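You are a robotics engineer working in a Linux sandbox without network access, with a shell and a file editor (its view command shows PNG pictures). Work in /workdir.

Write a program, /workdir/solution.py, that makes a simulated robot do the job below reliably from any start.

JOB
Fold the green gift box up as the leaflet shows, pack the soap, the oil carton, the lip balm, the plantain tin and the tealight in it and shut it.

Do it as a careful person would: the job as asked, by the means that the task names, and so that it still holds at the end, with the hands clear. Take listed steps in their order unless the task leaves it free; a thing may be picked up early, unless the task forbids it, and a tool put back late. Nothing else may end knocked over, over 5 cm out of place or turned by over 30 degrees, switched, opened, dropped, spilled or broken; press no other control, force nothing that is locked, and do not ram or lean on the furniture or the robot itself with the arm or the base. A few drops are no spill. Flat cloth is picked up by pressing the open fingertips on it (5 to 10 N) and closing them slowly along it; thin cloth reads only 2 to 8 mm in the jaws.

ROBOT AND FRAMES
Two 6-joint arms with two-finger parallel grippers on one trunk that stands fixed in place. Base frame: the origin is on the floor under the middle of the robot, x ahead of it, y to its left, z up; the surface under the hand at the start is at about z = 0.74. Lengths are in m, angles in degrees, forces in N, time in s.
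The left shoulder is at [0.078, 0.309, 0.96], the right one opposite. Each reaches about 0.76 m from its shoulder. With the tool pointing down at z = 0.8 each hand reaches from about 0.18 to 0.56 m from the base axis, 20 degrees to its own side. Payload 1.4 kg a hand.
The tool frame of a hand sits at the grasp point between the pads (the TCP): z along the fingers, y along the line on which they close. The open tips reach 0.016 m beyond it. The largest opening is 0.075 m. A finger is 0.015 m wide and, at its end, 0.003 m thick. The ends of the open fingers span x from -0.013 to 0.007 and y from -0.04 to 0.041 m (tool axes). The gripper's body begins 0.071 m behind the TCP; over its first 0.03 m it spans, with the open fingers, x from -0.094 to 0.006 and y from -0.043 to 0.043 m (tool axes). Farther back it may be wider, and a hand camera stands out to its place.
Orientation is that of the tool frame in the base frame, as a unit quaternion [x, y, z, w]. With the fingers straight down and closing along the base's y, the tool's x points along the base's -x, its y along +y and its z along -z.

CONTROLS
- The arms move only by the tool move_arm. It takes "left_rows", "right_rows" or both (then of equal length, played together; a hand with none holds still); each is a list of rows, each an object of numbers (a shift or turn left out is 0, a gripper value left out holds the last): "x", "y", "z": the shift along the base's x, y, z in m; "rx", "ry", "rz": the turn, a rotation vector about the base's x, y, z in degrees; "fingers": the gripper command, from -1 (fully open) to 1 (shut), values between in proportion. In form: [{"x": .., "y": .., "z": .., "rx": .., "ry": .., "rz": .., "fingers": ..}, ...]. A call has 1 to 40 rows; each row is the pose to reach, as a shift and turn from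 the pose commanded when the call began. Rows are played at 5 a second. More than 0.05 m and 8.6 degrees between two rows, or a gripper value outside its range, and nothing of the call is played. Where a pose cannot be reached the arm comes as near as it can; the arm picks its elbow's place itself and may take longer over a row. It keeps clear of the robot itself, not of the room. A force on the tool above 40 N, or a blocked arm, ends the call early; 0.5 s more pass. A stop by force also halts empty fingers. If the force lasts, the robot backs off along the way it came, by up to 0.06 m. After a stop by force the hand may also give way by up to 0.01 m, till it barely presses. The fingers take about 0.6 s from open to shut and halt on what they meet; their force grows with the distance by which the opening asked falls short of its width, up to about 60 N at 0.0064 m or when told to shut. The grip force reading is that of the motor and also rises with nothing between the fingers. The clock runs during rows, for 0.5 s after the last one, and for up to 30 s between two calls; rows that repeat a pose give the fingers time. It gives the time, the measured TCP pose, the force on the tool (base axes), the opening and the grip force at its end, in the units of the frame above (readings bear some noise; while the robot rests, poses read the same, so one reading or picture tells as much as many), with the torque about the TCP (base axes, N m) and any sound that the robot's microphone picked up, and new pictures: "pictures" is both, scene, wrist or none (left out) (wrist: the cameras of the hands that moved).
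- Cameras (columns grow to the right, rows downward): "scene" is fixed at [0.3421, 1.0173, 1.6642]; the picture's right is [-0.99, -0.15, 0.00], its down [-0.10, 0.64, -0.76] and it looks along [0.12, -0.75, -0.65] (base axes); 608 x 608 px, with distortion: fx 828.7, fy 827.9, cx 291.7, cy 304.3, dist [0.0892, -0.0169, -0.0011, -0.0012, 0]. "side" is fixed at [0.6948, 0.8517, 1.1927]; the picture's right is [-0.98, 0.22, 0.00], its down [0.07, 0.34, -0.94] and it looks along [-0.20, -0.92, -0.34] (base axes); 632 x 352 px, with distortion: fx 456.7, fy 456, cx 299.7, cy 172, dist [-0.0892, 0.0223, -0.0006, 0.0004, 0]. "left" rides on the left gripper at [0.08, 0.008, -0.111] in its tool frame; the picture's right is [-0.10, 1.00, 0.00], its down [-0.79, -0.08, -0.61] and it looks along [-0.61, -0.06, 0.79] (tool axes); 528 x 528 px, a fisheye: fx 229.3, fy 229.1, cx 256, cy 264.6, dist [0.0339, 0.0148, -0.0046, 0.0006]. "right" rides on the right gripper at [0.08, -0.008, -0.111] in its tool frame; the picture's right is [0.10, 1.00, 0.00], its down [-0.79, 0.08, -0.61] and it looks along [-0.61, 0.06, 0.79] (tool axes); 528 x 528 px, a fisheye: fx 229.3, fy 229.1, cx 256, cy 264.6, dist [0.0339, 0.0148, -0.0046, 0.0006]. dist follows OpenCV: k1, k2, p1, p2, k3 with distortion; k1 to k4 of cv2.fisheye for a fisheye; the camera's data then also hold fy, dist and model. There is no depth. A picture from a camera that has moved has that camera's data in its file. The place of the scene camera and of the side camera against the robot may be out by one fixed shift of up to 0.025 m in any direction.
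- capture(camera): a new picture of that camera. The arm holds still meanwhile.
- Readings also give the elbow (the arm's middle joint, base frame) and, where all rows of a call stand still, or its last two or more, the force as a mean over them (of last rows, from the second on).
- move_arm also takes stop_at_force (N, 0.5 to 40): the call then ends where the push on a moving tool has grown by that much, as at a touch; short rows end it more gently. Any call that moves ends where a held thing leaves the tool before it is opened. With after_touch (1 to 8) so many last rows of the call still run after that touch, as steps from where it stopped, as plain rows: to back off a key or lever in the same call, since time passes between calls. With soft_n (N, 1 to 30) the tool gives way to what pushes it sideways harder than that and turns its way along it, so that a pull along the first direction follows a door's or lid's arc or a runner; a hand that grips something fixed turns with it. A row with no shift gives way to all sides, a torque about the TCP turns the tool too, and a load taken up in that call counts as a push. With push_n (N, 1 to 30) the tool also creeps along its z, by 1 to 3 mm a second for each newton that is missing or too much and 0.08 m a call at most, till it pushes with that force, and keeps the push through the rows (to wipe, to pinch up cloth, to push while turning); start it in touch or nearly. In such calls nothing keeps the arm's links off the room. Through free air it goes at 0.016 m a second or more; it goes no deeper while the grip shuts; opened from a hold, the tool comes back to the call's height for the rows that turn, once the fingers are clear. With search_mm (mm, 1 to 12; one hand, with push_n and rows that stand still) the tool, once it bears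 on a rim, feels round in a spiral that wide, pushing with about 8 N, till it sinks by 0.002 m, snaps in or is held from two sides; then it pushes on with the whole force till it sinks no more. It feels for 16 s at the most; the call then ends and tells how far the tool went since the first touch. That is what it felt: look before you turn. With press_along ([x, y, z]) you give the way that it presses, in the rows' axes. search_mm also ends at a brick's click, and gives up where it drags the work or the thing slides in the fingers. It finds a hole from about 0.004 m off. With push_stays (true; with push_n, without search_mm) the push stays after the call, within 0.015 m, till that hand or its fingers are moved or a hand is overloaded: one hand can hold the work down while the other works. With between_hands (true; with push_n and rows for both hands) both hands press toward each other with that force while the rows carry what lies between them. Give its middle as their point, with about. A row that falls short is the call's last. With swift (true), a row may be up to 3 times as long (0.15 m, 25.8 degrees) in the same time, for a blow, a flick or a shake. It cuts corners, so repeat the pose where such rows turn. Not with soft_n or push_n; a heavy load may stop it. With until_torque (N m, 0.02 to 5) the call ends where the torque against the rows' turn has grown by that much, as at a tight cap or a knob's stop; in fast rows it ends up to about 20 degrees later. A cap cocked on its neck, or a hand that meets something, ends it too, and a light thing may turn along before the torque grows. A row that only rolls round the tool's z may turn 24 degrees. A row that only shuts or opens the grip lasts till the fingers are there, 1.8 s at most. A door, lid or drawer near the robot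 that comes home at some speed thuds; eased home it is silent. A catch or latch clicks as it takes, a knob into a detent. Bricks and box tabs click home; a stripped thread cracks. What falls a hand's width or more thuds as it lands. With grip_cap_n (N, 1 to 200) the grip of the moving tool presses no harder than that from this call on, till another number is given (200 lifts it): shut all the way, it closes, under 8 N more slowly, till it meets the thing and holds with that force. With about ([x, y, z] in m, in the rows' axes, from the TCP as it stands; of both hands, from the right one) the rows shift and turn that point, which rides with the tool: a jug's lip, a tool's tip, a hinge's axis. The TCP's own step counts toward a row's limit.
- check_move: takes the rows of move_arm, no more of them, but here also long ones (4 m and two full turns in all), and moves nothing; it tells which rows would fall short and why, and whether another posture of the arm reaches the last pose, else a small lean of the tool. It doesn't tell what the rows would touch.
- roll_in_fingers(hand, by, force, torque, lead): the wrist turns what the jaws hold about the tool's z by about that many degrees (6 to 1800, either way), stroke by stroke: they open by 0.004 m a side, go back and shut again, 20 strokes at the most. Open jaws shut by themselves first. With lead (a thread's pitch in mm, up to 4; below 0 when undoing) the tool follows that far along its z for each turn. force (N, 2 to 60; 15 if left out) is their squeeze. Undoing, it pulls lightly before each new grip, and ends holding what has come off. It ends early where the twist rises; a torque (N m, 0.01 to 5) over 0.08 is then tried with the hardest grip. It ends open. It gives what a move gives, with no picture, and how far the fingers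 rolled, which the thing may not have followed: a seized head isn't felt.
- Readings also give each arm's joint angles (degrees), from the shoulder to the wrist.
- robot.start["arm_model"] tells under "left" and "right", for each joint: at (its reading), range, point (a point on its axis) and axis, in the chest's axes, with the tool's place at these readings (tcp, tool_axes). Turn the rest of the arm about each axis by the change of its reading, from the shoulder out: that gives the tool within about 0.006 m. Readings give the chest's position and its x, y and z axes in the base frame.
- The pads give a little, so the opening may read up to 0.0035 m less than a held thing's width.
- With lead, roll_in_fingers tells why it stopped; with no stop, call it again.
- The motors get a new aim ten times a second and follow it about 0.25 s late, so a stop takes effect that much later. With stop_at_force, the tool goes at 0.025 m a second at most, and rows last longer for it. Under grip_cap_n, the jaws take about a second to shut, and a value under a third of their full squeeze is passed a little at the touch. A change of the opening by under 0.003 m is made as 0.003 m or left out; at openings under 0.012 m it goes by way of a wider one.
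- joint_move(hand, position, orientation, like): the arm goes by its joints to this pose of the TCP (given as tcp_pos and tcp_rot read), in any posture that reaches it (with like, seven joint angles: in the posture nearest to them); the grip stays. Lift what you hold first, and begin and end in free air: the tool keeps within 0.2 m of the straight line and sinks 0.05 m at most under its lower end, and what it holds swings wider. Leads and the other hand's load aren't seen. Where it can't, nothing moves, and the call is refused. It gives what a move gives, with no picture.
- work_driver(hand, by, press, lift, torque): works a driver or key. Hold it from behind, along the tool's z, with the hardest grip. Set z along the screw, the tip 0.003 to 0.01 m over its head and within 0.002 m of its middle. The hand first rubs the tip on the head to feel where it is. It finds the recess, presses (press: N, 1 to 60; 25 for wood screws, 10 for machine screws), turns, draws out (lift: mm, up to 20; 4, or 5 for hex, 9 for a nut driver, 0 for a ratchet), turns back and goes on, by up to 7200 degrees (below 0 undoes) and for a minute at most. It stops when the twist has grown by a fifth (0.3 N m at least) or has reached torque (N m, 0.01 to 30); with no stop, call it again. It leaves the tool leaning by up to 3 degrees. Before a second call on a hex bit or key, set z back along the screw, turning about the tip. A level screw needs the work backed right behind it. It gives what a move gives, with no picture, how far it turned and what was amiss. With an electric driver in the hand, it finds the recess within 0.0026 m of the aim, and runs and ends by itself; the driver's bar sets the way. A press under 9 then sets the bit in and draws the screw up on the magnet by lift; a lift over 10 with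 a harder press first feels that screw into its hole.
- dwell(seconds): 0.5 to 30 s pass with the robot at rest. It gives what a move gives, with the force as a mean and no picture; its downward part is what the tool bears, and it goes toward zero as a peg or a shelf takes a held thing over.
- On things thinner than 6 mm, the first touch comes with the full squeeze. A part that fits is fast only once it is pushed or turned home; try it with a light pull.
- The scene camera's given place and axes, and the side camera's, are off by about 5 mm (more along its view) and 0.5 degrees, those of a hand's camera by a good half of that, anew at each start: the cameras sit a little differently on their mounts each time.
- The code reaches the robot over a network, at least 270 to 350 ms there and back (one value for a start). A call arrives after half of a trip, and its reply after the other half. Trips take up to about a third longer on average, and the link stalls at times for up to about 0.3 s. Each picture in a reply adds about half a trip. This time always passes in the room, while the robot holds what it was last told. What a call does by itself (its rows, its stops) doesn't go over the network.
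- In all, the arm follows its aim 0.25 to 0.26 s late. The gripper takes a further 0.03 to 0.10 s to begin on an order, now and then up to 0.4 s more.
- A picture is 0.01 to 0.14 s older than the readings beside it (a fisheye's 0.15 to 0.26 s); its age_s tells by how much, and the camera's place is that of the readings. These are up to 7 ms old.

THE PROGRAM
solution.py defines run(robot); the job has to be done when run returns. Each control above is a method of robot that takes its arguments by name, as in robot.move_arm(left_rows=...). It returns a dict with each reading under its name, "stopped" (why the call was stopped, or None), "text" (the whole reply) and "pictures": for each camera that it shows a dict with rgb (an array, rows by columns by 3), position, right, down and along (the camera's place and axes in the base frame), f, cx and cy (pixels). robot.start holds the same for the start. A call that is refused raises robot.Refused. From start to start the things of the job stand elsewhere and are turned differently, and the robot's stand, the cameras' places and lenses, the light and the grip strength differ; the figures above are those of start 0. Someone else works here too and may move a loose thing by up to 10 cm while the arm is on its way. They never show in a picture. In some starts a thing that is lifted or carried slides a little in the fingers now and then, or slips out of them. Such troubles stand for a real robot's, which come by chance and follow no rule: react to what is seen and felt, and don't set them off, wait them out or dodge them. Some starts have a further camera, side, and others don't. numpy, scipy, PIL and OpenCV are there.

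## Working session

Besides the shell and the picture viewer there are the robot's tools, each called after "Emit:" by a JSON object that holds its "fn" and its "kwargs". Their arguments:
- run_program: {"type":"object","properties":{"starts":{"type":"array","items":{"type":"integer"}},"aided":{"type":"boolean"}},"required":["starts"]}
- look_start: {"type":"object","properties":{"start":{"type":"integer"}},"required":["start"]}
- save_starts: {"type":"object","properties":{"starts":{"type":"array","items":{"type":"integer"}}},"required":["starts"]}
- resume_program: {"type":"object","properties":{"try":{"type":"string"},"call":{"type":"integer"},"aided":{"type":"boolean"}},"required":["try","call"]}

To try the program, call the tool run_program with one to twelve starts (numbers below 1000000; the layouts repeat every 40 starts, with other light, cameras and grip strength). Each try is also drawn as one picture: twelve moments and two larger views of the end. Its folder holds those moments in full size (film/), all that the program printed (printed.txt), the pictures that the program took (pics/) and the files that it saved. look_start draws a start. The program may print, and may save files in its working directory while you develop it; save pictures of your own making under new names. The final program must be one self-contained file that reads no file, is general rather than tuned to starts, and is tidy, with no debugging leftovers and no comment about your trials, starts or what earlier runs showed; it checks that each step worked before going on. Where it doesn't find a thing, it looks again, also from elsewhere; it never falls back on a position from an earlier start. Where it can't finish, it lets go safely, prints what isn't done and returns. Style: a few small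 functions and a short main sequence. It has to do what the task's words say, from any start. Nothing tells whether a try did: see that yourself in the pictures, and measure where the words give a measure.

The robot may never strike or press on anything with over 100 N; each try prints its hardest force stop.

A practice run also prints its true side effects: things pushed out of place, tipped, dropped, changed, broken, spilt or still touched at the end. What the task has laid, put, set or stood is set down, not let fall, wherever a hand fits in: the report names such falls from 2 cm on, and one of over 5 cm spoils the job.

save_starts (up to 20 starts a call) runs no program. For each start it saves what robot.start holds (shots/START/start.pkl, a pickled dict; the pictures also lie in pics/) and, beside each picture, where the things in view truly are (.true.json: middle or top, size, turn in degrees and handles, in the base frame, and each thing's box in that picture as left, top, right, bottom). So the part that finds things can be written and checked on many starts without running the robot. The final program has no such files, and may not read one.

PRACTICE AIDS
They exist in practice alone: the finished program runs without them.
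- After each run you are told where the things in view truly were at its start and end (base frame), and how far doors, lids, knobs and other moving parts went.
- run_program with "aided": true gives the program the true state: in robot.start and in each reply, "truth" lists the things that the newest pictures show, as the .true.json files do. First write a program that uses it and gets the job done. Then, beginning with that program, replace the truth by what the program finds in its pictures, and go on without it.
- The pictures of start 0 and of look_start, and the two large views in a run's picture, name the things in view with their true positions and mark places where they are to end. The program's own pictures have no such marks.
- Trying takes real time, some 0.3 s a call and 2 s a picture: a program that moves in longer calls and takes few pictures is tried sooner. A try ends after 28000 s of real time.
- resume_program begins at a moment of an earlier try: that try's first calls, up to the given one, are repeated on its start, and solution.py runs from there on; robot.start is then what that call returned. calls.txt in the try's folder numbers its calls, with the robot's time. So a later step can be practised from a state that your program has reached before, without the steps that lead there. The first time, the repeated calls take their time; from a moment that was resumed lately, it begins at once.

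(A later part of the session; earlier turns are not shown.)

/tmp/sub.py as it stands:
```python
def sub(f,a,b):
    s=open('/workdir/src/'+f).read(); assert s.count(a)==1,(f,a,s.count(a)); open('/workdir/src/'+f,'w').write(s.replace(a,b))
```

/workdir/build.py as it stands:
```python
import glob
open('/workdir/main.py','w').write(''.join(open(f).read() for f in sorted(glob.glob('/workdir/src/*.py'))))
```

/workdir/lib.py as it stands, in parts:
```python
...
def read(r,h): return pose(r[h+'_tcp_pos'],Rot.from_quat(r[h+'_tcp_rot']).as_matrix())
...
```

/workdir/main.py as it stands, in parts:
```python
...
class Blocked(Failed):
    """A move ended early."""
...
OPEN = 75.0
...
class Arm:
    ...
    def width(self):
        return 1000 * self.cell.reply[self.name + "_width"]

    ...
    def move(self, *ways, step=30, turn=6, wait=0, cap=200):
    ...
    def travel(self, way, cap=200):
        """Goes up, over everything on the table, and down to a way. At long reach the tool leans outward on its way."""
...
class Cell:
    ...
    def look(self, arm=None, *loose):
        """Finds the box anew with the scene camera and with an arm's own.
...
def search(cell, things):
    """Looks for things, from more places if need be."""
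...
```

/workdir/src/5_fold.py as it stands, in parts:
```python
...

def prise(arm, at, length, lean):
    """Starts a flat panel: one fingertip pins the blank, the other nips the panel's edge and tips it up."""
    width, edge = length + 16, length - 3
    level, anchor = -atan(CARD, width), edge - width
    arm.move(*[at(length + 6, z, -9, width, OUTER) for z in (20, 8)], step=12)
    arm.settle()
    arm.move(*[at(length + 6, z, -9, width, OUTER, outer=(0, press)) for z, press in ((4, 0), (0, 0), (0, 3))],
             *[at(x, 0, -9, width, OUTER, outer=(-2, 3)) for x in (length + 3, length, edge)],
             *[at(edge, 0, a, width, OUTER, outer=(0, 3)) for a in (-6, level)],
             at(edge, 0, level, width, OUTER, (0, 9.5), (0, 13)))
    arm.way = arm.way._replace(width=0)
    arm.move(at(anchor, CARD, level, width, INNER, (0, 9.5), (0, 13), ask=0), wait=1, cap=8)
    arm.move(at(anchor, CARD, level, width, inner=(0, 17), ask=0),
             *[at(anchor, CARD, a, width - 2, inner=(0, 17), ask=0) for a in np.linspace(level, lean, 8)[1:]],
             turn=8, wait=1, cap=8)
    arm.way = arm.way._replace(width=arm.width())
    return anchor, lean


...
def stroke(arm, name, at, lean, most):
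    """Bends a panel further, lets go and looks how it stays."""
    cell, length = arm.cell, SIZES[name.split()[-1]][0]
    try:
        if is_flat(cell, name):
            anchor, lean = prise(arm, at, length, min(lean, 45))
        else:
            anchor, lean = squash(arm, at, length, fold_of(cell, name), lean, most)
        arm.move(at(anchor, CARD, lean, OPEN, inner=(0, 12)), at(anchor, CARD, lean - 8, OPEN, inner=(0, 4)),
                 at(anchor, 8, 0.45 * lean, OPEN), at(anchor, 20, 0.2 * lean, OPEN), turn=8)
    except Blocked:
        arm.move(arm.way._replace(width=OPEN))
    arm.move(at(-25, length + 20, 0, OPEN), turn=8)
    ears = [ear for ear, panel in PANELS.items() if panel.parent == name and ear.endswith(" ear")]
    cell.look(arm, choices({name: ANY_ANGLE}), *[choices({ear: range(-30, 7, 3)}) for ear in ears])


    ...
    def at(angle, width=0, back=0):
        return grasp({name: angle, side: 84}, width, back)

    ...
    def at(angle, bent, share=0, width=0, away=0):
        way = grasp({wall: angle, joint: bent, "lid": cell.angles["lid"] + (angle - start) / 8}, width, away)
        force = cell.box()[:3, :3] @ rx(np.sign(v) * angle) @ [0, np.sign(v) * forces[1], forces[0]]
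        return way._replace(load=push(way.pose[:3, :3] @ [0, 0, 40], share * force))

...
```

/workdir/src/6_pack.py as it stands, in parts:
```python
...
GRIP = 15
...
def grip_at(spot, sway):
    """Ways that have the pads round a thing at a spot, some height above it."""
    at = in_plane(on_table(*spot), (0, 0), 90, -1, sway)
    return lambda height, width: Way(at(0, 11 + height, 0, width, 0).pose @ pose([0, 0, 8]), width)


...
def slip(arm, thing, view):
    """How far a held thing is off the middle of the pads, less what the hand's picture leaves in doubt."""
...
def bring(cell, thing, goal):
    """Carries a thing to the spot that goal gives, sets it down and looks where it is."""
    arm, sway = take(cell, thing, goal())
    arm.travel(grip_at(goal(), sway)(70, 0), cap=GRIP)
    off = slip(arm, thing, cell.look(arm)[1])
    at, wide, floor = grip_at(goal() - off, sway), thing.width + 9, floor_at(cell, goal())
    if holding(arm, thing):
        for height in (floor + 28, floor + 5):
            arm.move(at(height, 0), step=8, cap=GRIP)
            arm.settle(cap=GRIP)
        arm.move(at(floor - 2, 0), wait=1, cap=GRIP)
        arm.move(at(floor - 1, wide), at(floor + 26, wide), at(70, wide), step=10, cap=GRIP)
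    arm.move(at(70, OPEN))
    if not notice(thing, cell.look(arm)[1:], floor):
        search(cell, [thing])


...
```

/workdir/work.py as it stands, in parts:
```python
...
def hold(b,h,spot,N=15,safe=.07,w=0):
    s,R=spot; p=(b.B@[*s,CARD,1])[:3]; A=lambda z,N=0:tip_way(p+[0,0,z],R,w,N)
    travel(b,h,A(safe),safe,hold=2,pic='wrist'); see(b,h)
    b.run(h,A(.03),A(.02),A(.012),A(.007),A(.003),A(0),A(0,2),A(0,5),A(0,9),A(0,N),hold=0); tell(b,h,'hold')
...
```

```bash
cd /workdir; cat > /tmp/w6.py <<'EOF'
import glob,re,collections
R=collections.defaultdict(list)
for d in sorted(glob.glob('runs/091_start*')+glob.glob('runs/089_start*')+glob.glob('runs/08[5-8]_start*')):
    try: lines=open(d+'/log.txt').read().split('\n')
    except: continue
    ws=[]
    for l in lines:
        if l.startswith('m') and 'move<prise' in l: ws.append((int(re.search(r' w(-?\d+)',l).group(1)),int(re.search(r' g(-?\d+)',l).group(1)),'STOP' in l))
        if l.startswith('K'):
            if ws:
                m=re.match(r'K (.*?) [lr] lean.* true (.*)',l)
                sq=[w for w in ws if w[1]>=4]
                R[m.group(1).split()[-1]].append((sq[0][0] if sq else -1,m.group(2).replace(' ','/')))
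            ws=[]
for k,v in R.items():
    print(k,' '.join('%d:%s'%x for x in sorted(v)))
EOF
python3 /tmp/w6.py | cut -c1-1500
```

```text
flap 39:11 39:8 40:19 40:26 42:1 44:3 45:1 45:10 45:16 45:17 45:17 45:2 45:2 45:2 45:24 45:26 45:7 45:8 46:0 46:0 46:1 46:1 46:10 46:12 46:2 46:21 46:23 46:24 46:24 46:26 46:3 46:3 46:3 46:4 46:6 46:6 46:6 46:7 46:7 46:8 46:8 46:9 47:1 47:2 47:2 47:2 47:2 47:26 47:6 47:6 48:15 48:20 48:22 48:24 48:25 48:4 48:6 48:8 49:16 49:2 49:20 49:5 49:6 49:7 49:8 50:0 50:25 50:3 51:10 51:17 51:3 51:4 52:1 52:23 52:24 52:3 52:6 52:6
side -1:0 -1:0 -1:1 -1:3 47:20 47:25 48:20 52:6 54:14 54:15 54:17 54:20 54:21 54:21 54:23 54:24 55:10 55:10 55:12 55:16 55:18 55:19 55:22 55:23 55:5 56:0 56:1 56:1 56:10 56:11 56:12 56:13 56:13 56:16 56:2 56:20 56:3 56:5 56:6 56:7 56:7 56:8 56:9 57:1 57:10 57:15 57:16 57:19 57:19 57:20 57:20 57:21 57:22 57:3 57:3 57:30 57:4 57:4 57:4 57:4 57:5 57:7 57:7 57:8 58:0 58:0 58:1 58:10 58:10 58:12 58:14 58:15 58:16 58:16 58:2 58:2 58:2 58:2 58:2 58:21 58:22 58:22 58:3 58:3 58:3 58:3 58:4 58:4 58:4 58:5 58:6 58:9 59:0 59:0 59:0 59:0 59:0 59:0 59:0 59:0 59:0 59:0 59:0 59:0 59:1 59:1 59:1 59:10 59:12 59:14 59:14 59:14 59:16 59:16 59:17 59:19 59:2 59:2 59:2 59:22 59:22 59:22 59:3 59:3 59:5 59:6 59:6 59:6 59:6 59:6 59:7 59:9 60:0 60:0 60:0 60:0 60:0 60:0 60:12 60:18 60:2 60:2 60:21 60:22 60:4 60:9 61:0 61:0 61:14 61:5 62:0 62:0 62:0 62:0 62:0 62:0 62:0 62:0 62:0 62:2 62:3 63:5 64:20 64:26 64:8
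top 35:9/-1 49:8/-2 52:12/-1 52:14/-1 52:4/-1 54:-1/14 60:1/-0 61:1/-0 61:1/-0 61:20/1 62:1/-0 62:1/-0 62:1/-0 62:1/-0 62:1/-0 62:1/-0 62:1/-0 62:1/-0 62:1/-0 62:1/-0 62:11/-1 62:12/-1 62:14/2 62:18/0 62:19/-0 62:22/1 62:3/-1 62:7/-1 62:7/-1 63:0/-0 63:1/-0 63:1/-0 63:1/-0 63:1/-1 63:1/-1 63:10/-1 63:10/-1 63:10/-1 63:11/-1 63:13/-1 63:18/-1 63:19/0 63:3/-2 63:3/0 63:7/-1 63:7/-1 64:1/-0 64:1/-0 64:1/-0 64:1/-0 64:1/-0 64:1/-0 64:1/-0 64:1/-0 64:1/-0 64:1/-0 64:1/-0 64:1/-0 64:1/-0 64:1/-0 64:1/-1 64:1/-1 64:1/-1 64:1/-1 64:12/-1 64:14/-0 64:16/-1 64:18/-0 64:2/-1 64:3/-1 64:3/-1 64:4/-1 64:4/-2 64:4/1 64:5/-2 64:9/-1 65:0/-0 65:1/-0 65:1/-0 65:1/-0 65:1/-0 65:1/-0 65:12/-1 65:13/-0 65:13/-0 65:16/-0 65:2/-0 65:3/-1 65:3/-1 65:3/-1 65:5/-1 65:5/-1 65:6/-2 65:7/-1 65:8/-1 66:0/-0 66:1/-0 66:1/-0 66:10/-1 66:10/-1 66:13/-1 66:13/-1 66:14/-0 66:15/-1 66:5/-1 66:7/-2
wing 39:18 39:19 39:21 39:21 39:27 39:27 40:30 40:31 40:5 41:12 41:14 44:9 45:14 46:1 46:11 46:12 46:22 46:4 46:6 46:7 47:18 47:2 47:6 47:7 48:12 48:14 48:18 48:2 48:24 48:3 48:3 48:4 48:4 48:4 48:6 48:6 48:7 48:9 49:0 49:1 49:1 49:2 49:2 49:3 49:6 50:0 50:10 50:13 50:14 50:18 50:2 50:22 50:24 50:25 50:4 50:5 50:7 50:8 51:0 51:0 51:0 51:0 51:1 51:10 51:10 51:11 51:15 51:18 51:18 51:21 51:22 51:4 51:5 51:5 51:6 51:7 52:0 52:0 52:12 52:13 52:13 52:21 52:26 52:28 52:4 52:4 52:8 53:0 53:11 53:12 53:12 53:13 53:15 53:16 53:3 53:3 53:30 53:4 53:4 53:5 53:8 53:9 54:0 54:0 54:0 54:0 54:0 54:0 54:0 54:0 54:0 54:0 54:0 54:0 54:10 54:11 54:11 54:11 54:13 54:13 54:13 54:17 54:19 54:2 54:22 54:23 54:28 54:3 54:3 54:4 54:4 54:4 54:6 54:6 54:7 55:0 55:10 55:11 55:11 55:11 55:12 55:13 55:2 55:2 55:23 55:25 55:25 55:4 55:5 55:5 55:5 55:6 55:7 55:8 55:9 56:14 56:14 56:4 56:4 56:6
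```

```bash
cd /workdir; cat > /tmp/e1.py <<'EOF'
exec(open('/tmp/sub.py').read())
sub('5_fold.py','''def prise(arm, at, length, lean):
    """Starts a flat panel: one fingertip pins the blank, the other nips the panel's edge and tips it up."""
''','''def prise(arm, at, length, lean, play):
    """Starts a flat panel: one fingertip pins the blank, the other nips the panel's edge and tips it up.

    The fingertips may slide together by play, and no more, before they take hold.
    """
''')
sub('5_fold.py','''(0, 13), ask=0), wait=1, cap=8)
''','''(0, 13), ask=0), wait=1, cap=8)
    if arm.width() < width - play:
        arm.way = arm.way._replace(width=arm.width() + 4)
        arm.move(at(anchor, 20, 0, width))
        raise Blocked("a fingertip has slid")
''')
sub('5_fold.py','prise(arm, at, length, min(lean, 45))','prise(arm, at, length, min(lean, 45), 12 if name == "top" else OPEN)')
sub('6_pack.py','''    arm.travel(grip_at(goal(), sway)(70, 0), cap=GRIP)
    off = slip(arm, thing, cell.look(arm)[1])
''','''    off = np.zeros(3)
    for _ in range(3):
        with suppress(Blocked):
            arm.travel(grip_at(goal(), sway)(70, 0), cap=GRIP)
            off = slip(arm, thing, cell.look(arm)[1])
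            break
        arm.way = arm.way._replace(width=0)
''')
EOF
python3 /tmp/e1.py; python3 build.py; cat mock.py | head -30
```

```text
"""kinematic stand-in that only catches coding errors and reach problems"""
import sys,os,pickle,json,glob,re; sys.path.insert(0,'/workdir')
import numpy as np
from scipy.spatial.transform import Rotation as Rot
S=int(sys.argv[1]); os.makedirs(f'/tmp/mock_start{S}',exist_ok=True); os.chdir(f'/tmp/mock_start{S}'); open('log.txt','w')
import lib, kin
lib.Arm.look=lambda s,h,c=None:s.ang.update({k:(s.ang.get(k,0)+31)%124 if k[:4] in ("side","wing","flap") else 0 for k in lib.NAMES[1:]})
lib.Arm.truth=(lambda f:lambda s,r:None if s.ang else f(s,r))(lib.Arm.truth)
class R:
    def __init__(s):
        s.start=pickle.load(open(f'/workdir/shots/{S%40}/start.pkl','rb')); s.start['truth']=[t for f in glob.glob(f'/workdir/shots/{S%40}/pics/*.true.json') for t in json.load(open(f))['things']]
        s.r=dict(s.start); s.k=0
    def move_arm(s,pictures='none',**kw):
        for h in ('left','right'):
            rows=kw.get(h+'_rows')
            if not rows: continue
            P=np.array([[r[k] for k in ('x','y','z')] for r in rows]); assert len(rows)<=40 and np.linalg.norm(np.diff(np.r_[[[0,0,0]],P],axis=0),axis=1).max()<0.05
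            r=rows[-1]; s.r[h+'_tcp_pos']=np.array(s.r[h+'_tcp_pos'])+P[-1]; s.r[h+'_tcp_rot']=(Rot.from_rotvec([r['rx'],r['ry'],r['rz']],degrees=True)*Rot.from_quat(s.r[h+'_tcp_rot'])).as_quat()
            if 'fingers' in r: s.r[h+'_width']=(1-r['fingers'])*.0375
            s.r['time']+=len(rows)*.2+.9; s.k+=1; s.r[h+'_gripper_force']=8 if s.r[h+'_width']>.04 else 0
        s.r['stopped']=None; s.r['text']='time'; return dict(s.r)
    def dwell(s,seconds): return dict(s.r)
    def capture(s,camera): return dict(s.r)
import runpy; r=R(); runpy.run_path('/workdir/solution.py')['run'](r); print('time',r.r['time'],'calls',r.k)
print(''.join(l for l in open('log.txt') if not re.match(r' settle|\d+ ',l)))
```

```bash
cd /workdir; cat > chk.py <<'EOF'
import sys,dis,builtins,types,re
sys.path.insert(0,'/workdir'); import main as M
src=open('/workdir/main.py').read(); code=compile(src,'main.py','exec'); used=set()
def walk(c):
    for i in dis.get_instructions(c):
        if i.opname in('LOAD_GLOBAL',) :
            used.add(i.argval)
            if not hasattr(M,i.argval) and not hasattr(builtins,i.argval): print('undefined',i.argval,c.co_name)
        if i.opname=='LOAD_NAME': used.add(i.argval)
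    for k in c.co_consts:
        if isinstance(k,types.CodeType): walk(k)
walk(code)
print('unused',[n for n in vars(M) if not n.startswith('__') and n not in used and n!='run'])
print('long',[(i+1,len(l)) for i,l in enumerate(src.split('\n')) if len(l)>124])
EOF
python3 chk.py
```

```text
unused []
long [(698, 126), (773, 125), (1247, 126), (1326, 128), (1610, 126)]
```

Emit:
{"fn": "run_program", "kwargs": {"starts": [40,43,46,48,53,56,59,61,66,67,71,77], "aided": true}}

```text
start 40: the program ran to its end; ended at 2234 s after 1059 calls; force stops 3, the hardest at 40 N; side effects: none; picture: runs/092_start40/film.png
truly, at the start (base frame, m): green gift box middle [0.472, -0.079, 0.741], turned 162.0 degrees; soap middle [0.446, 0.315, 0.75], turned 31.0 degrees; green gift box inside top [0.471, -0.081, 0.743], turned 162.0 degrees; oil carton middle [0.457, -0.52, 0.751], turned 39.0 degrees; lip balm middle [0.488, -0.429, 0.751], turned 105.0 degrees; plantain tin middle [0.388, 0.185, 0.749], turned -114.0 degrees; tealight middle [0.555, 0.187, 0.748], turned -119.0 degrees; green gift box right lid wing middle [0.305, -0.214, 0.741], turned to 0.0 degrees (shut 90.0, open 0.0); lid middle [0.23, 0.66, 0.974], turned -140.0 degrees; green gift box lid middle [0.416, -0.248, 0.741], turned to -0.0 degrees (shut 90.0, open 0.0); green gift box right back ear middle [0.324, -0.126, 0.741], turned to 0.0 degrees (shut 90.0, open 0.0); lavender oil bottle middle [0.23, 0.66, 0.94], turned -140.0 degrees; green gift box lid flap middle [0.39, -0.325, 0.741], turned to 0.0 degrees (shut 90.0, open 0.0); green gift box back wall middle [0.443, -0.166, 0.741], turned to -0.0 degrees (shut 90.0, open 0.0); green gift box right side middle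 [0.352, -0.039, 0.741], turned to 0.0 degrees (shut 90.0, open 0.0); lid middle [0.23, 0.73, 0.974], turned 180.0 degrees
truly, at the end (base frame, m): green gift box middle [0.398, 0.061, 0.741], turned 176.0 degrees; soap middle [0.446, 0.067, 0.753], turned 85.0 degrees; green gift box inside top [0.398, 0.059, 0.743], turned 176.0 degrees; oil carton middle [0.43, 0.023, 0.754], turned 85.0 degrees; lip balm middle [0.347, 0.028, 0.754], turned 86.0 degrees; plantain tin middle [0.385, 0.074, 0.752], turned -126.0 degrees; tealight middle [0.328, 0.08, 0.751], turned -133.0 degrees; desk fan middle [0.491, 0.725, 1.099], turned -176.0 degrees; green gift box right front ear middle [0.33, 0.13, 0.766], turned to 89.6 degrees (shut 90.0, open 0.0); green gift box wall top middle [0.403, 0.124, 0.79], turned to 94.8 degrees (shut 90.0, open 0.0); green gift box front wall middle [0.403, 0.128, 0.766], turned to 89.4 degrees (shut 90.0, open 0.0); green gift box inner wall middle [0.402, 0.121, 0.766], turned to 84.3 degrees (shut 90.0, open 0.0); green gift box right side middle [0.297, 0.069, 0.766], turned to 89.8 degrees (shut 90.0, open 0.0); green gift box left front ear middle [0.475, 0.119, 0.766], turned to 89.6 degrees (shut 90.0, open 0.0)
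truly, parts that move: green gift box right lid wing turns from 90 (shut) to 0 (open) degrees: 0 at the start, -0.1 to 145 on the way, 87.8 at the end; green gift box lid turns from 90 (shut) to 0 (open) degrees: -0 at the start, -0.7 to 86.5 on the way, 50.3 at the end; green gift box right back ear turns from 90 (shut) to 0 (open) degrees: 0 at the start, -9.6 to 149.7 on the way, 89.3 at the end; green gift box lid flap turns from 90 (shut) to 0 (open) degrees: 0 at the start, 0 to 118.3 on the way, 49.4 at the end; green gift box back wall turns from 90 (shut) to 0 (open) degrees: -0 at the start, -0.5 to 90.5 on the way, 86.2 at the end; green gift box right side turns from 90 (shut) to 0 (open) degrees: 0 at the start, 0 to 139.2 on the way, 89.8 at the end; green gift box left lid wing turns from 90 (shut) to 0 (open) degrees: 0 at the start, 0 to 149.8 on the way, 87.8 at the end; green gift box right front ear turns from 90 (shut) to 0 (open) degrees: -0 at the start, -9.6 to 150 on the way, 89.6 at the end
Stopped because the lid's flap is not tucked in. Not done: shutting.

start 43: the program ran to its end; ended at 1920 s after 867 calls; force stops 0; side effects: none; picture: runs/092_start43/film.png
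truly, at the start (base frame, m): green gift box middle [0.477, 0.001, 0.741], turned 172.0 degrees; soap middle [0.408, 0.374, 0.75], turned 77.0 degrees; green gift box inside top [0.477, -0.001, 0.743], turned 172.0 degrees; oil carton middle [0.396, -0.38, 0.751], turned -65.0 degrees; lip balm middle [0.394, -0.317, 0.751], turned -94.0 degrees; plantain tin middle [0.339, 0.295, 0.749], turned -113.0 degrees; tealight middle [0.486, 0.3, 0.748], turned -102.0 degrees; green gift box right front ear middle [0.366, 0.11, 0.741], turned to -0.0 degrees (shut 90.0, open 0.0); green gift box inner wall middle [0.499, 0.146, 0.741], turned to -0.0 degrees (shut 90.0, open 0.0); green gift box wall top middle [0.495, 0.119, 0.741], turned to -0.0 degrees (shut 90.0, open 0.0); green gift box right side middle [0.353, 0.019, 0.741], turned to 0.0 degrees (shut 90.0, open 0.0); green gift box front wall middle [0.491, 0.091, 0.741], turned to -0.0 degrees (shut 90.0, open 0.0); green gift box right back ear middle [0.34, -0.071, 0.741], turned to 0.0 degrees (shut 90.0, open 0.0); green gift box right lid wing middle [0.337, -0.161, 0.741], turned to 0.0 degrees (shut 90.0, open 0.0); green gift box back wall middle [0.464, -0.089, 0.741], turned to -0.0 degrees (shut 90.0, open 0.0); green gift box lid middle [0.452, -0.175, 0.741], turned to -0.0 degrees (shut 90.0, open 0.0)
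truly, at the end (base frame, m): green gift box middle [0.419, 0.005, 0.741], turned -179.0 degrees; soap middle [0.47, 0.026, 0.753], turned 91.0 degrees; green gift box inside top [0.419, 0.004, 0.743], turned -179.0 degrees; oil carton middle [0.463, -0.023, 0.754], turned -89.0 degrees; lip balm middle [0.371, -0.025, 0.754], turned -89.0 degrees; plantain tin middle [0.4, 0.024, 0.752], turned -122.0 degrees; tealight middle [0.352, 0.021, 0.751], turned -106.0 degrees; lavender oil bottle middle [0.18, 0.76, 0.94], turned -140.0 degrees; desk fan middle [0.441, 0.825, 1.099], turned -176.0 degrees; green gift box right front ear middle [0.346, 0.068, 0.766], turned to 89.6 degrees (shut 90.0, open 0.0); green gift box wall top middle [0.418, 0.069, 0.791], turned to 87.6 degrees (shut 90.0, open 0.0); green gift box right back ear middle [0.346, -0.059, 0.766], turned to 89.5 degrees (shut 90.0, open 0.0); green gift box front wall middle [0.418, 0.072, 0.766], turned to 89.4 degrees (shut 90.0, open 0.0); green gift box inner wall middle [0.418, 0.065, 0.767], turned to 91.6 degrees (shut 90.0, open 0.0)
truly, parts that move: green gift box right front ear turns from 90 (shut) to 0 (open) degrees: -0 at the start, -10.5 to 149.1 on the way, 89.6 at the end; green gift box inner wall turns from 90 (shut) to 0 (open) degrees: -0 at the start, -1.5 to 109.3 on the way, 91.6 at the end; green gift box wall top turns from 90 (shut) to 0 (open) degrees: -0 at the start, -0.4 to 133 on the way, 87.6 at the end; green gift box right side turns from 90 (shut) to 0 (open) degrees: 0 at the start, 0 to 139.6 on the way, 89.7 at the end; green gift box front wall turns from 90 (shut) to 0 (open) degrees: -0 at the start, -1.2 to 91.9 on the way, 89.4 at the end; green gift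 box right back ear turns from 90 (shut) to 0 (open) degrees: 0 at the start, -10.5 to 149.3 on the way, 89.5 at the end; green gift box right lid wing turns from 90 (shut) to 0 (open) degrees: 0 at the start, 0 to 155.8 on the way, 92.4 at the end; green gift box back wall turns from 90 (shut) to 0 (open) degrees: -0 at the start, -0.8 to 90.5 on the way, 87.6 at the end
The box is folded, packed and shut.

start 46: the program ran to its end; ended at 1889 s after 864 calls; force stops 0; side effects: none; picture: runs/092_start46/film.png
truly, at the start (base frame, m): green gift box middle [0.405, 0.042, 0.741], turned 171.0 degrees; soap middle [0.371, 0.435, 0.75], turned -108.0 degrees; green gift box inside top [0.404, 0.04, 0.743], turned 171.0 degrees; oil carton middle [0.368, -0.358, 0.751], turned -51.0 degrees; lip balm middle [0.361, -0.274, 0.751], turned -54.0 degrees; plantain tin middle [0.292, 0.322, 0.749], turned -124.0 degrees; tealight middle [0.414, 0.338, 0.748], turned -129.0 degrees; green gift box right lid wing middle [0.262, -0.118, 0.741], turned to 0.0 degrees (shut 90.0, open 0.0); green gift box lid middle [0.377, -0.133, 0.741], turned to -0.0 degrees (shut 90.0, open 0.0); green gift box right back ear middle [0.266, -0.028, 0.741], turned to 0.0 degrees (shut 90.0, open 0.0); green gift box back wall middle [0.39, -0.048, 0.741], turned to -0.0 degrees (shut 90.0, open 0.0); green gift box lid flap middle [0.364, -0.214, 0.741], turned to 0.0 degrees (shut 90.0, open 0.0); green gift box right side middle [0.28, 0.062, 0.741], turned to 0.0 degrees (shut 90.0, open 0.0); green gift box right front ear middle [0.295, 0.153, 0.741], turned to -0.0 degrees (shut 90.0, open 0.0); green gift box left lid wing middle [0.49, -0.154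, 0.741], turned to 0.0 degrees (shut 90.0, open 0.0); green gift box left back ear middle [0.515, -0.067, 0.741], turned to 0.0 degrees (shut 90.0, open 0.0)
truly, at the end (base frame, m): green gift box middle [0.402, 0.008, 0.741], turned 180.0 degrees; soap middle [0.445, 0.028, 0.753], turned -90.0 degrees; green gift box inside top [0.402, 0.006, 0.743], turned 180.0 degrees; oil carton middle [0.441, -0.027, 0.754], turned -91.0 degrees; lip balm middle [0.354, -0.025, 0.754], turned -91.0 degrees; plantain tin middle [0.381, 0.026, 0.752], turned -126.0 degrees; tealight middle [0.337, 0.027, 0.751], turned -130.0 degrees; lid middle [0.13, 0.81, 0.974], turned -140.0 degrees; green gift box right front ear middle [0.33, 0.071, 0.766], turned to 89.6 degrees (shut 90.0, open 0.0); green gift box wall top middle [0.402, 0.071, 0.791], turned to 90.3 degrees (shut 90.0, open 0.0); green gift box front wall middle [0.402, 0.075, 0.766], turned to 89.4 degrees (shut 90.0, open 0.0); green gift box right back ear middle [0.327, -0.055, 0.766], turned to 89.4 degrees (shut 90.0, open 0.0); desk fan middle [0.39, 0.875, 1.099], turned -176.0 degrees; green gift box inner wall middle [0.402, 0.067, 0.766], turned to 88.9 degrees (shut 90.0, open 0.0)
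truly, parts that move: green gift box right lid wing turns from 90 (shut) to 0 (open) degrees: 0 at the start, 0 to 160.2 on the way, 91.4 at the end; green gift box lid turns from 90 (shut) to 0 (open) degrees: -0 at the start, -0.2 to 95.2 on the way, 95.2 at the end; green gift box right back ear turns from 90 (shut) to 0 (open) degrees: 0 at the start, -9.6 to 149.4 on the way, 89.4 at the end; green gift box back wall turns from 90 (shut) to 0 (open) degrees: -0 at the start, -0.6 to 90.5 on the way, 87.6 at the end; green gift box lid flap turns from 90 (shut) to 0 (open) degrees: 0 at the start, 0 to 124.4 on the way, 84.5 at the end; green gift box right side turns from 90 (shut) to 0 (open) degrees: 0 at the start, 0 to 139.2 on the way, 89.8 at the end; green gift box right front ear turns from 90 (shut) to 0 (open) degrees: -0 at the start, -9.6 to 149.8 on the way, 89.6 at the end; green gift box left lid wing turns from 90 (shut) to 0 (open) degrees: 0 at the start, 0 to 155.9 on the way, 92.8 at the end
The box is folded, packed and shut.

start 48: the program ran to its end; ended at 1895 s after 879 calls; force stops 1, the hardest at 40 N; side effects: none; picture: runs/092_start48/film.png
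truly, at the start (base frame, m): green gift box middle [0.491, 0.003, 0.741], turned 169.0 degrees; soap middle [0.472, 0.403, 0.75], turned -81.0 degrees; green gift box inside top [0.491, 0.001, 0.743], turned 169.0 degrees; oil carton middle [0.446, -0.393, 0.751], turned 108.0 degrees; lip balm middle [0.477, -0.327, 0.751], turned -93.0 degrees; plantain tin middle [0.432, 0.312, 0.749], turned 2.0 degrees; tealight middle [0.555, 0.327, 0.748], turned -105.0 degrees; green gift box right lid wing middle [0.342, -0.151, 0.741], turned to 0.0 degrees (shut 90.0, open 0.0); green gift box right front ear middle [0.386, 0.118, 0.741], turned to -0.0 degrees (shut 90.0, open 0.0); green gift box right back ear middle [0.349, -0.061, 0.741], turned to 0.0 degrees (shut 90.0, open 0.0); green gift box lid middle [0.456, -0.171, 0.741], turned to -0.0 degrees (shut 90.0, open 0.0); green gift box right side middle [0.367, 0.028, 0.741], turned to 0.0 degrees (shut 90.0, open 0.0); green gift box inner wall middle [0.52, 0.146, 0.741], turned to -0.0 degrees (shut 90.0, open 0.0); green gift box back wall middle [0.473, -0.087, 0.741], turned to -0.0 degrees (shut 90.0, open 0.0); green gift box wall top middle [0.514, 0.119, 0.741], turned to -0.0 degrees (shut 90.0, open 0.0); green gift box lid flap middle [0.44, -0.251, 0.741], turned to 0.0 degrees (shut 90.0, open 0.0)
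truly, at the end (base frame, m): green gift box middle [0.436, 0.006, 0.741], turned 180.0 degrees; soap middle [0.48, 0.026, 0.753], turned -91.0 degrees; green gift box inside top [0.436, 0.004, 0.743], turned 180.0 degrees; oil carton middle [0.474, -0.032, 0.754], turned 90.0 degrees; lip balm middle [0.388, -0.026, 0.754], turned -91.0 degrees; plantain tin middle [0.42, 0.023, 0.752], turned -2.0 degrees; tealight middle [0.368, 0.027, 0.751], turned -49.0 degrees; green gift box right front ear middle [0.364, 0.07, 0.766], turned to 89.6 degrees (shut 90.0, open 0.0); green gift box wall top middle [0.436, 0.069, 0.79], turned to 94.4 degrees (shut 90.0, open 0.0)
truly, parts that move: green gift box right lid wing turns from 90 (shut) to 0 (open) degrees: 0 at the start, 0 to 158.3 on the way, 88.4 at the end; green gift box right front ear turns from 90 (shut) to 0 (open) degrees: -0 at the start, -3 to 149.7 on the way, 89.6 at the end; green gift box right back ear turns from 90 (shut) to 0 (open) degrees: 0 at the start, -3 to 149.6 on the way, 89.4 at the end; green gift box lid turns from 90 (shut) to 0 (open) degrees: -0 at the start, -0.2 to 95.5 on the way, 95 at the end; green gift box right side turns from 90 (shut) to 0 (open) degrees: 0 at the start, 0 to 136 on the way, 89.8 at the end; green gift box inner wall turns from 90 (shut) to 0 (open) degrees: -0 at the start, -4.8 to 108.3 on the way, 84.7 at the end; green gift box back wall turns from 90 (shut) to 0 (open) degrees: -0 at the start, -0.6 to 90.5 on the way, 87.6 at the end; green gift box wall top turns from 90 (shut) to 0 (open) degrees: -0 at the start, -0.3 to 139.3 on the way, 94.4 at the end
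The box is folded, packed and shut.

start 53: the program ran to its end; ended at 2568 s after 1137 calls; force stops 0; side effects: none; picture: runs/092_start53/film.png
truly, at the start (base frame, m): green gift box middle [0.447, -0.054, 0.741], turned -163.0 degrees; soap middle [0.451, 0.315, 0.75], turned 93.0 degrees; green gift box inside top [0.447, -0.056, 0.743], turned -163.0 degrees; oil carton middle [0.43, -0.443, 0.751], turned -70.0 degrees; lip balm middle [0.403, -0.38, 0.751], turned -78.0 degrees; plantain tin middle [0.338, 0.219, 0.749], turned 107.0 degrees; tealight middle [0.499, 0.242, 0.748], turned -18.0 degrees; green gift box right back ear middle [0.353, -0.178, 0.741], turned to 0.0 degrees (shut 90.0, open 0.0); green gift box right side middle [0.326, -0.092, 0.741], turned to 0.0 degrees (shut 90.0, open 0.0); green gift box inner wall middle [0.403, 0.086, 0.741], turned to -0.0 degrees (shut 90.0, open 0.0); green gift box wall top middle [0.411, 0.059, 0.741], turned to -0.0 degrees (shut 90.0, open 0.0); green gift box right front ear middle [0.299, -0.003, 0.741], turned to -0.0 degrees (shut 90.0, open 0.0); green gift box right lid wing middle [0.39, -0.261, 0.741], turned to 0.0 degrees (shut 90.0, open 0.0); green gift box front wall middle [0.419, 0.033, 0.741], turned to -0.0 degrees (shut 90.0, open 0.0); green gift box back wall middle [0.474, -0.141, 0.741], turned to -0.0 degrees (shut 90.0, open 0.0); green gift box lid middle [0.499, -0.224, 0.741], turned to -0.0 degrees (shut 90.0, open 0.0)
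truly, at the end (base frame, m): green gift box middle [0.403, 0.004, 0.741], turned 180.0 degrees; soap middle [0.448, 0.026, 0.753], turned 90.0 degrees; green gift box inside top [0.403, 0.003, 0.743], turned 180.0 degrees; oil carton middle [0.444, -0.03, 0.754], turned -91.0 degrees; lip balm middle [0.364, -0.033, 0.754], turned -91.0 degrees; plantain tin middle [0.391, 0.025, 0.752], turned 99.0 degrees; tealight middle [0.339, 0.022, 0.751], turned -9.0 degrees; green gift box right front ear middle [0.331, 0.068, 0.766], turned to 89.6 degrees (shut 90.0, open 0.0); green gift box wall top middle [0.404, 0.068, 0.79], turned to 93.3 degrees (shut 90.0, open 0.0); green gift box right back ear middle [0.329, -0.059, 0.766], turned to 89.4 degrees (shut 90.0, open 0.0); green gift box front wall middle [0.404, 0.071, 0.766], turned to 89.4 degrees (shut 90.0, open 0.0); green gift box back wall middle [0.403, -0.063, 0.766], turned to 87.6 degrees (shut 90.0, open 0.0)
truly, parts that move: green gift box right back ear turns from 90 (shut) to 0 (open) degrees: 0 at the start, -4.7 to 149.2 on the way, 89.4 at the end; green gift box right side turns from 90 (shut) to 0 (open) degrees: 0 at the start, 0 to 136.8 on the way, 89.8 at the end; green gift box inner wall turns from 90 (shut) to 0 (open) degrees: -0 at the start, -4.7 to 108.9 on the way, 85.9 at the end; green gift box wall top turns from 90 (shut) to 0 (open) degrees: -0 at the start, -0.5 to 123.6 on the way, 93.3 at the end; green gift box right front ear turns from 90 (shut) to 0 (open) degrees: -0 at the start, -4.7 to 150.2 on the way, 89.6 at the end; green gift box right lid wing turns from 90 (shut) to 0 (open) degrees: 0 at the start, 0 to 145.9 on the way, 87.9 at the end; green gift box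 front wall turns from 90 (shut) to 0 (open) degrees: -0 at the start, -0.8 to 93.2 on the way, 89.4 at the end; green gift box back wall turns from 90 (shut) to 0 (open) degrees: -0 at the start, -0.6 to 90.5 on the way, 87.6 at the end
The box is folded, packed and shut.

start 56: the program ran to its end; ended at 2341 s after 1077 calls; force stops 0; side effects: none; picture: runs/092_start56/film.png
truly, at the start (base frame, m): green gift box middle [0.435, 0.009, 0.741], turned 173.0 degrees; soap middle [0.407, 0.386, 0.75], turned 168.0 degrees; green gift box inside top [0.435, 0.007, 0.743], turned 173.0 degrees; oil carton middle [0.388, -0.392, 0.751], turned 42.0 degrees; lip balm middle [0.388, -0.306, 0.751], turned -92.0 degrees; plantain tin middle [0.336, 0.303, 0.749], turned 68.0 degrees; tealight middle [0.489, 0.297, 0.748], turned -170.0 degrees; green gift box right back ear middle [0.299, -0.066, 0.741], turned to 0.0 degrees (shut 90.0, open 0.0); green gift box right lid wing middle [0.299, -0.156, 0.741], turned to 0.0 degrees (shut 90.0, open 0.0); green gift box back wall middle [0.424, -0.082, 0.741], turned to -0.0 degrees (shut 90.0, open 0.0); green gift box lid middle [0.414, -0.167, 0.741], turned to -0.0 degrees (shut 90.0, open 0.0); lavender oil bottle middle [0.18, 0.76, 0.94], turned -140.0 degrees; lid middle [0.18, 0.76, 0.974], turned -140.0 degrees; green gift box right side middle [0.31, 0.024, 0.741], turned to 0.0 degrees (shut 90.0, open 0.0); green gift box lid flap middle [0.404, -0.248, 0.741], turned to 0.0 degrees (shut 90.0, open 0.0); green gift box right front ear middle [0.321, 0.116, 0.741], turned to -0.0 degrees (shut 90.0, open 0.0)
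truly, at the end (base frame, m): green gift box middle [0.404, 0.003, 0.741], turned -179.0 degrees; green gift box inside top [0.404, 0.001, 0.743], turned -179.0 degrees; oil carton middle [0.444, -0.029, 0.754], turned 91.0 degrees; lip balm middle [0.361, -0.029, 0.754], turned -89.0 degrees; lid middle [0.18, 0.76, 0.974], turned -140.0 degrees; lavender oil bottle middle [0.18, 0.76, 0.94], turned -140.0 degrees; lid middle [0.18, 0.83, 0.974], turned 180.0 degrees; desk fan middle [0.44, 0.825, 1.099], turned -176.0 degrees; green gift box right front ear middle [0.331, 0.066, 0.766], turned to 89.6 degrees (shut 90.0, open 0.0); green gift box wall top middle [0.403, 0.066, 0.791], turned to 90.2 degrees (shut 90.0, open 0.0); green gift box right back ear middle [0.331, -0.061, 0.766], turned to 89.5 degrees (shut 90.0, open 0.0); green gift box front wall middle [0.403, 0.07, 0.766], turned to 89.4 degrees (shut 90.0, open 0.0)
truly, parts that move: green gift box right back ear turns from 90 (shut) to 0 (open) degrees: 0 at the start, -10.3 to 149.4 on the way, 89.5 at the end; green gift box right lid wing turns from 90 (shut) to 0 (open) degrees: 0 at the start, 0 to 155.4 on the way, 92.3 at the end; green gift box back wall turns from 90 (shut) to 0 (open) degrees: -0 at the start, -1.3 to 90.5 on the way, 87.6 at the end; green gift box lid turns from 90 (shut) to 0 (open) degrees: -0 at the start, -0.1 to 95.1 on the way, 95.1 at the end; green gift box right side turns from 90 (shut) to 0 (open) degrees: 0 at the start, 0 to 139.5 on the way, 89.7 at the end; green gift box lid flap turns from 90 (shut) to 0 (open) degrees: 0 at the start, 0 to 117.2 on the way, 84.5 at the end; green gift box right front ear turns from 90 (shut) to 0 (open) degrees: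 -0 at the start, -10.3 to 149.6 on the way, 89.6 at the end; green gift box left lid wing turns from 90 (shut) to 0 (open) degrees: 0 at the start, 0 to 156.1 on the way, 91.8 at the end
The box is folded, packed and shut.

start 59: the program ran to its end; ended at 3123 s after 1360 calls; force stops 1, the hardest at 40 N; side effects: none; picture: runs/092_start59/film.png
truly, at the start (base frame, m): green gift box middle [0.448, 0.008, 0.741], turned 174.0 degrees; soap middle [0.419, 0.361, 0.75], turned 78.0 degrees; green gift box inside top [0.447, 0.006, 0.743], turned 174.0 degrees; oil carton middle [0.391, -0.406, 0.751], turned 43.0 degrees; lip balm middle [0.388, -0.326, 0.751], turned 67.0 degrees; plantain tin middle [0.344, 0.28, 0.749], turned 114.0 degrees; tealight middle [0.504, 0.292, 0.748], turned -33.0 degrees; green gift box right front ear middle [0.332, 0.113, 0.741], turned to -0.0 degrees (shut 90.0, open 0.0); green gift box right side middle [0.322, 0.021, 0.741], turned to 0.0 degrees (shut 90.0, open 0.0); green gift box right lid wing middle [0.315, -0.16, 0.741], turned to 0.0 degrees (shut 90.0, open 0.0); green gift box right back ear middle [0.313, -0.07, 0.741], turned to 0.0 degrees (shut 90.0, open 0.0); green gift box wall top middle [0.46, 0.126, 0.741], turned to -0.0 degrees (shut 90.0, open 0.0); green gift box front wall middle [0.457, 0.098, 0.741], turned to -0.0 degrees (shut 90.0, open 0.0); green gift box inner wall middle [0.463, 0.153, 0.741], turned to -0.0 degrees (shut 90.0, open 0.0); green gift box lid middle [0.43, -0.169, 0.741], turned to -0.0 degrees (shut 90.0, open 0.0); green gift box back wall middle [0.438, -0.083, 0.741], turned to -0.0 degrees (shut 90.0, open 0.0)
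truly, at the end (base frame, m): green gift box middle [0.408, 0.008, 0.741], turned 180.0 degrees; soap middle [0.453, 0.027, 0.753], turned 90.0 degrees; green gift box inside top [0.408, 0.006, 0.743], turned 180.0 degrees; oil carton middle [0.447, -0.026, 0.754], turned 90.0 degrees; lip balm middle [0.366, -0.025, 0.754], turned 89.0 degrees; plantain tin middle [0.389, 0.025, 0.752], turned 112.0 degrees; tealight middle [0.341, 0.025, 0.751], turned -29.0 degrees; green gift box right front ear middle [0.336, 0.071, 0.766], turned to 89.6 degrees (shut 90.0, open 0.0); green gift box wall top middle [0.408, 0.071, 0.79], turned to 92.5 degrees (shut 90.0, open 0.0); green gift box front wall middle [0.408, 0.074, 0.766], turned to 89.4 degrees (shut 90.0, open 0.0); green gift box right back ear middle [0.334, -0.056, 0.766], turned to 89.4 degrees (shut 90.0, open 0.0); green gift box inner wall middle [0.408, 0.067, 0.766], turned to 86.7 degrees (shut 90.0, open 0.0)
truly, parts that move: green gift box right front ear turns from 90 (shut) to 0 (open) degrees: -0 at the start, -12.5 to 149.9 on the way, 89.6 at the end; green gift box right side turns from 90 (shut) to 0 (open) degrees: 0 at the start, 0 to 140.6 on the way, 89.8 at the end; green gift box right lid wing turns from 90 (shut) to 0 (open) degrees: 0 at the start, 0 to 154.3 on the way, 91.9 at the end; green gift box right back ear turns from 90 (shut) to 0 (open) degrees: 0 at the start, -12.5 to 149.4 on the way, 89.4 at the end; green gift box wall top turns from 90 (shut) to 0 (open) degrees: -0 at the start, -0.4 to 131.7 on the way, 92.5 at the end; green gift box front wall turns from 90 (shut) to 0 (open) degrees: -0 at the start, -1.2 to 91.6 on the way, 89.4 at the end; green gift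 box inner wall turns from 90 (shut) to 0 (open) degrees: -0 at the start, -1.6 to 109 on the way, 86.7 at the end; green gift box lid turns from 90 (shut) to 0 (open) degrees: -0 at the start, -0.2 to 95.4 on the way, 95.4 at the end
The box is folded, packed and shut.

start 61: the program ran to its end; ended at 1822 s after 856 calls; force stops 0; side effects: none; picture: runs/092_start61/film.png
truly, at the start (base frame, m): green gift box middle [0.422, 0.098, 0.741], turned -165.0 degrees; soap middle [0.408, 0.403, 0.75], turned -124.0 degrees; green gift box inside top [0.423, 0.096, 0.743], turned -165.0 degrees; oil carton middle [0.428, -0.405, 0.751], turned -84.0 degrees; lip balm middle [0.436, -0.313, 0.751], turned 65.0 degrees; plantain tin middle [0.338, 0.32, 0.749], turned 101.0 degrees; tealight middle [0.495, 0.327, 0.748], turned -83.0 degrees; green gift box right lid wing middle [0.358, -0.107, 0.741], turned to 0.0 degrees (shut 90.0, open 0.0); green gift box right back ear middle [0.324, -0.023, 0.741], turned to 0.0 degrees (shut 90.0, open 0.0); green gift box lid middle [0.468, -0.074, 0.741], turned to -0.0 degrees (shut 90.0, open 0.0); green gift box right side middle [0.3, 0.065, 0.741], turned to 0.0 degrees (shut 90.0, open 0.0); green gift box back wall middle [0.446, 0.009, 0.741], turned to -0.0 degrees (shut 90.0, open 0.0); green gift box inner wall middle [0.384, 0.239, 0.741], turned to -0.0 degrees (shut 90.0, open 0.0); green gift box lid flap middle [0.49, -0.152, 0.741], turned to 0.0 degrees (shut 90.0, open 0.0); green gift box wall top middle [0.391, 0.213, 0.741], turned to -0.0 degrees (shut 90.0, open 0.0); green gift box right front ear middle [0.276, 0.154, 0.741], turned to -0.0 degrees (shut 90.0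, open 0.0)
truly, at the end (base frame, m): green gift box middle [0.403, 0.003, 0.741], turned 180.0 degrees; soap middle [0.45, 0.021, 0.753], turned -90.0 degrees; green gift box inside top [0.403, 0.001, 0.743], turned 180.0 degrees; oil carton middle [0.441, -0.029, 0.754], turned -91.0 degrees; lip balm middle [0.355, -0.031, 0.754], turned 90.0 degrees; plantain tin middle [0.385, 0.019, 0.752], turned 97.0 degrees; tealight middle [0.342, 0.023, 0.751], turned -92.0 degrees; green gift box right front ear middle [0.331, 0.067, 0.766], turned to 89.6 degrees (shut 90.0, open 0.0); green gift box wall top middle [0.403, 0.067, 0.79], turned to 91.0 degrees (shut 90.0, open 0.0); green gift box front wall middle [0.403, 0.07, 0.766], turned to 89.4 degrees (shut 90.0, open 0.0); green gift box right back ear middle [0.329, -0.06, 0.766], turned to 89.4 degrees (shut 90.0, open 0.0); green gift box inner wall middle [0.403, 0.063, 0.766], turned to 88.1 degrees (shut 90.0, open 0.0)
truly, parts that move: green gift box right lid wing turns from 90 (shut) to 0 (open) degrees: 0 at the start, 0 to 147.6 on the way, 87.9 at the end; green gift box right back ear turns from 90 (shut) to 0 (open) degrees: 0 at the start, -7.5 to 149.6 on the way, 89.4 at the end; green gift box lid turns from 90 (shut) to 0 (open) degrees: -0 at the start, -0.2 to 95.4 on the way, 94.9 at the end; green gift box right side turns from 90 (shut) to 0 (open) degrees: 0 at the start, 0 to 138.2 on the way, 89.8 at the end; green gift box back wall turns from 90 (shut) to 0 (open) degrees: -0 at the start, -1 to 90.5 on the way, 87.6 at the end; green gift box inner wall turns from 90 (shut) to 0 (open) degrees: -0 at the start, -2.4 to 109.9 on the way, 88.1 at the end; green gift box lid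 flap turns from 90 (shut) to 0 (open) degrees: 0 at the start, 0 to 122.2 on the way, 84.8 at the end; green gift box wall top turns from 90 (shut) to 0 (open) degrees: -0 at the start, -0.6 to 127.8 on the way, 91 at the end
The box is folded, packed and shut.

start 66: the program ran to its end; ended at 1907 s after 858 calls; force stops 1, the hardest at 40 N; side effects: none; picture: runs/092_start66/film.png
truly, at the start (base frame, m): green gift box middle [0.463, 0.074, 0.741], turned 179.0 degrees; soap middle [0.46, 0.391, 0.75], turned 97.0 degrees; green gift box inside top [0.463, 0.073, 0.743], turned 179.0 degrees; oil carton middle [0.434, -0.421, 0.751], turned 136.0 degrees; lip balm middle [0.464, -0.292, 0.751], turned -57.0 degrees; plantain tin middle [0.424, 0.321, 0.749], turned 174.0 degrees; tealight middle [0.548, 0.331, 0.748], turned -58.0 degrees; lavender oil bottle middle [0.23, 0.76, 0.94], turned -140.0 degrees; lid middle [0.23, 0.76, 0.974], turned -140.0 degrees; green gift box right lid wing middle [0.345, -0.104, 0.741], turned to 0.0 degrees (shut 90.0, open 0.0); green gift box right back ear middle [0.336, -0.015, 0.741], turned to 0.0 degrees (shut 90.0, open 0.0); green gift box lid middle [0.461, -0.103, 0.741], turned to -0.0 degrees (shut 90.0, open 0.0); green gift box lid flap middle [0.459, -0.185, 0.741], turned to 0.0 degrees (shut 90.0, open 0.0); green gift box back wall middle [0.462, -0.017, 0.741], turned to -0.0 degrees (shut 90.0, open 0.0); eucalyptus oil bottle middle [0.23, 0.83, 0.94], turned 180.0 degrees; lid middle [0.23, 0.83, 0.974], turned 180.0 degrees
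truly, at the end (base frame, m): green gift box middle [0.438, 0.009, 0.741], turned -179.0 degrees; soap middle [0.48, 0.03, 0.753], turned 90.0 degrees; green gift box inside top [0.438, 0.007, 0.743], turned -179.0 degrees; oil carton middle [0.483, -0.024, 0.754], turned 91.0 degrees; lip balm middle [0.391, -0.023, 0.754], turned -89.0 degrees; plantain tin middle [0.421, 0.028, 0.752], turned -179.0 degrees; tealight middle [0.372, 0.026, 0.751], turned -9.0 degrees; lid middle [0.23, 0.76, 0.974], turned -140.0 degrees; lid middle [0.23, 0.83, 0.974], turned 180.0 degrees; eucalyptus oil bottle middle [0.23, 0.83, 0.94], turned 180.0 degrees; desk fan middle [0.491, 0.825, 1.099], turned -176.0 degrees; green gift box right front ear middle [0.364, 0.071, 0.766], turned to 89.6 degrees (shut 90.0, open 0.0); green gift box wall top middle [0.437, 0.072, 0.791], turned to 85.6 degrees (shut 90.0, open 0.0)
truly, parts that move: green gift box right lid wing turns from 90 (shut) to 0 (open) degrees: 0 at the start, 0 to 158.7 on the way, 94.1 at the end; green gift box right back ear turns from 90 (shut) to 0 (open) degrees: 0 at the start, -13.3 to 149.3 on the way, 89.4 at the end; green gift box lid turns from 90 (shut) to 0 (open) degrees: -0 at the start, -0.2 to 95.3 on the way, 95.3 at the end; green gift box lid flap turns from 90 (shut) to 0 (open) degrees: 0 at the start, 0 to 121.8 on the way, 84.4 at the end; green gift box back wall turns from 90 (shut) to 0 (open) degrees: -0 at the start, -0.7 to 90.5 on the way, 87.6 at the end; green gift box right side turns from 90 (shut) to 0 (open) degrees: 0 at the start, 0 to 141 on the way, 89.7 at the end; green gift box left lid wing turns from 90 (shut) to 0 (open) degrees: 0 at the start, 0 to 156.3 on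 the way, 93.4 at the end; green gift box right front ear turns from 90 (shut) to 0 (open) degrees: -0 at the start, -13.3 to 149.9 on the way, 89.6 at the end
The box is folded, packed and shut.

start 67: the program ran to its end; ended at 2886 s after 1310 calls; force stops 0; side effects: none; picture: runs/092_start67/film.png
truly, at the start (base frame, m): green gift box middle [0.434, -0.01, 0.741], turned 176.0 degrees; soap middle [0.407, 0.303, 0.75], turned -100.0 degrees; green gift box inside top [0.434, -0.012, 0.743], turned 176.0 degrees; oil carton middle [0.403, -0.486, 0.751], turned -57.0 degrees; lip balm middle [0.397, -0.396, 0.751], turned -107.0 degrees; plantain tin middle [0.418, 0.216, 0.749], turned 113.0 degrees; tealight middle [0.513, 0.227, 0.748], turned -77.0 degrees; lid middle [0.18, 0.66, 0.974], turned -140.0 degrees; lavender oil bottle middle [0.18, 0.66, 0.94], turned -140.0 degrees; green gift box right lid wing middle [0.307, -0.183, 0.741], turned to 0.0 degrees (shut 90.0, open 0.0); green gift box right back ear middle [0.303, -0.093, 0.741], turned to 0.0 degrees (shut 90.0, open 0.0); eucalyptus oil bottle middle [0.18, 0.73, 0.94], turned 180.0 degrees; green gift box lid middle [0.423, -0.187, 0.741], turned to -0.0 degrees (shut 90.0, open 0.0); green gift box back wall middle [0.428, -0.101, 0.741], turned to -0.0 degrees (shut 90.0, open 0.0); green gift box right side middle [0.308, -0.002, 0.741], turned to 0.0 degrees (shut 90.0, open 0.0); desk fan middle [0.441, 0.725, 1.099], turned -176.0 degrees
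truly, at the end (base frame, m): green gift box middle [0.41, 0.052, 0.741], turned 176.0 degrees; soap middle [0.455, 0.064, 0.753], turned -93.0 degrees; green gift box inside top [0.41, 0.05, 0.743], turned 176.0 degrees; oil carton middle [0.445, 0.012, 0.754], turned -94.0 degrees; lip balm middle [0.365, 0.016, 0.754], turned -94.0 degrees; plantain tin middle [0.394, 0.065, 0.752], turned 97.0 degrees; tealight middle [0.34, 0.069, 0.751], turned -172.0 degrees; green gift box right front ear middle [0.342, 0.12, 0.766], turned to 89.6 degrees (shut 90.0, open 0.0); green gift box wall top middle [0.414, 0.115, 0.79], turned to 94.3 degrees (shut 90.0, open 0.0); green gift box front wall middle [0.414, 0.119, 0.766], turned to 89.4 degrees (shut 90.0, open 0.0); green gift box inner wall middle [0.414, 0.112, 0.766], turned to 84.8 degrees (shut 90.0, open 0.0); green gift box right side middle [0.308, 0.059, 0.766], turned to 89.7 degrees (shut 90.0, open 0.0); green gift box left front ear middle [0.486, 0.111, 0.766], turned to 89.6 degrees (shut 90.0, open 0.0); green gift box lid middle [0.404, -0.035, 0.84], turned to 50.3 degrees (shut 90.0, open 0.0)
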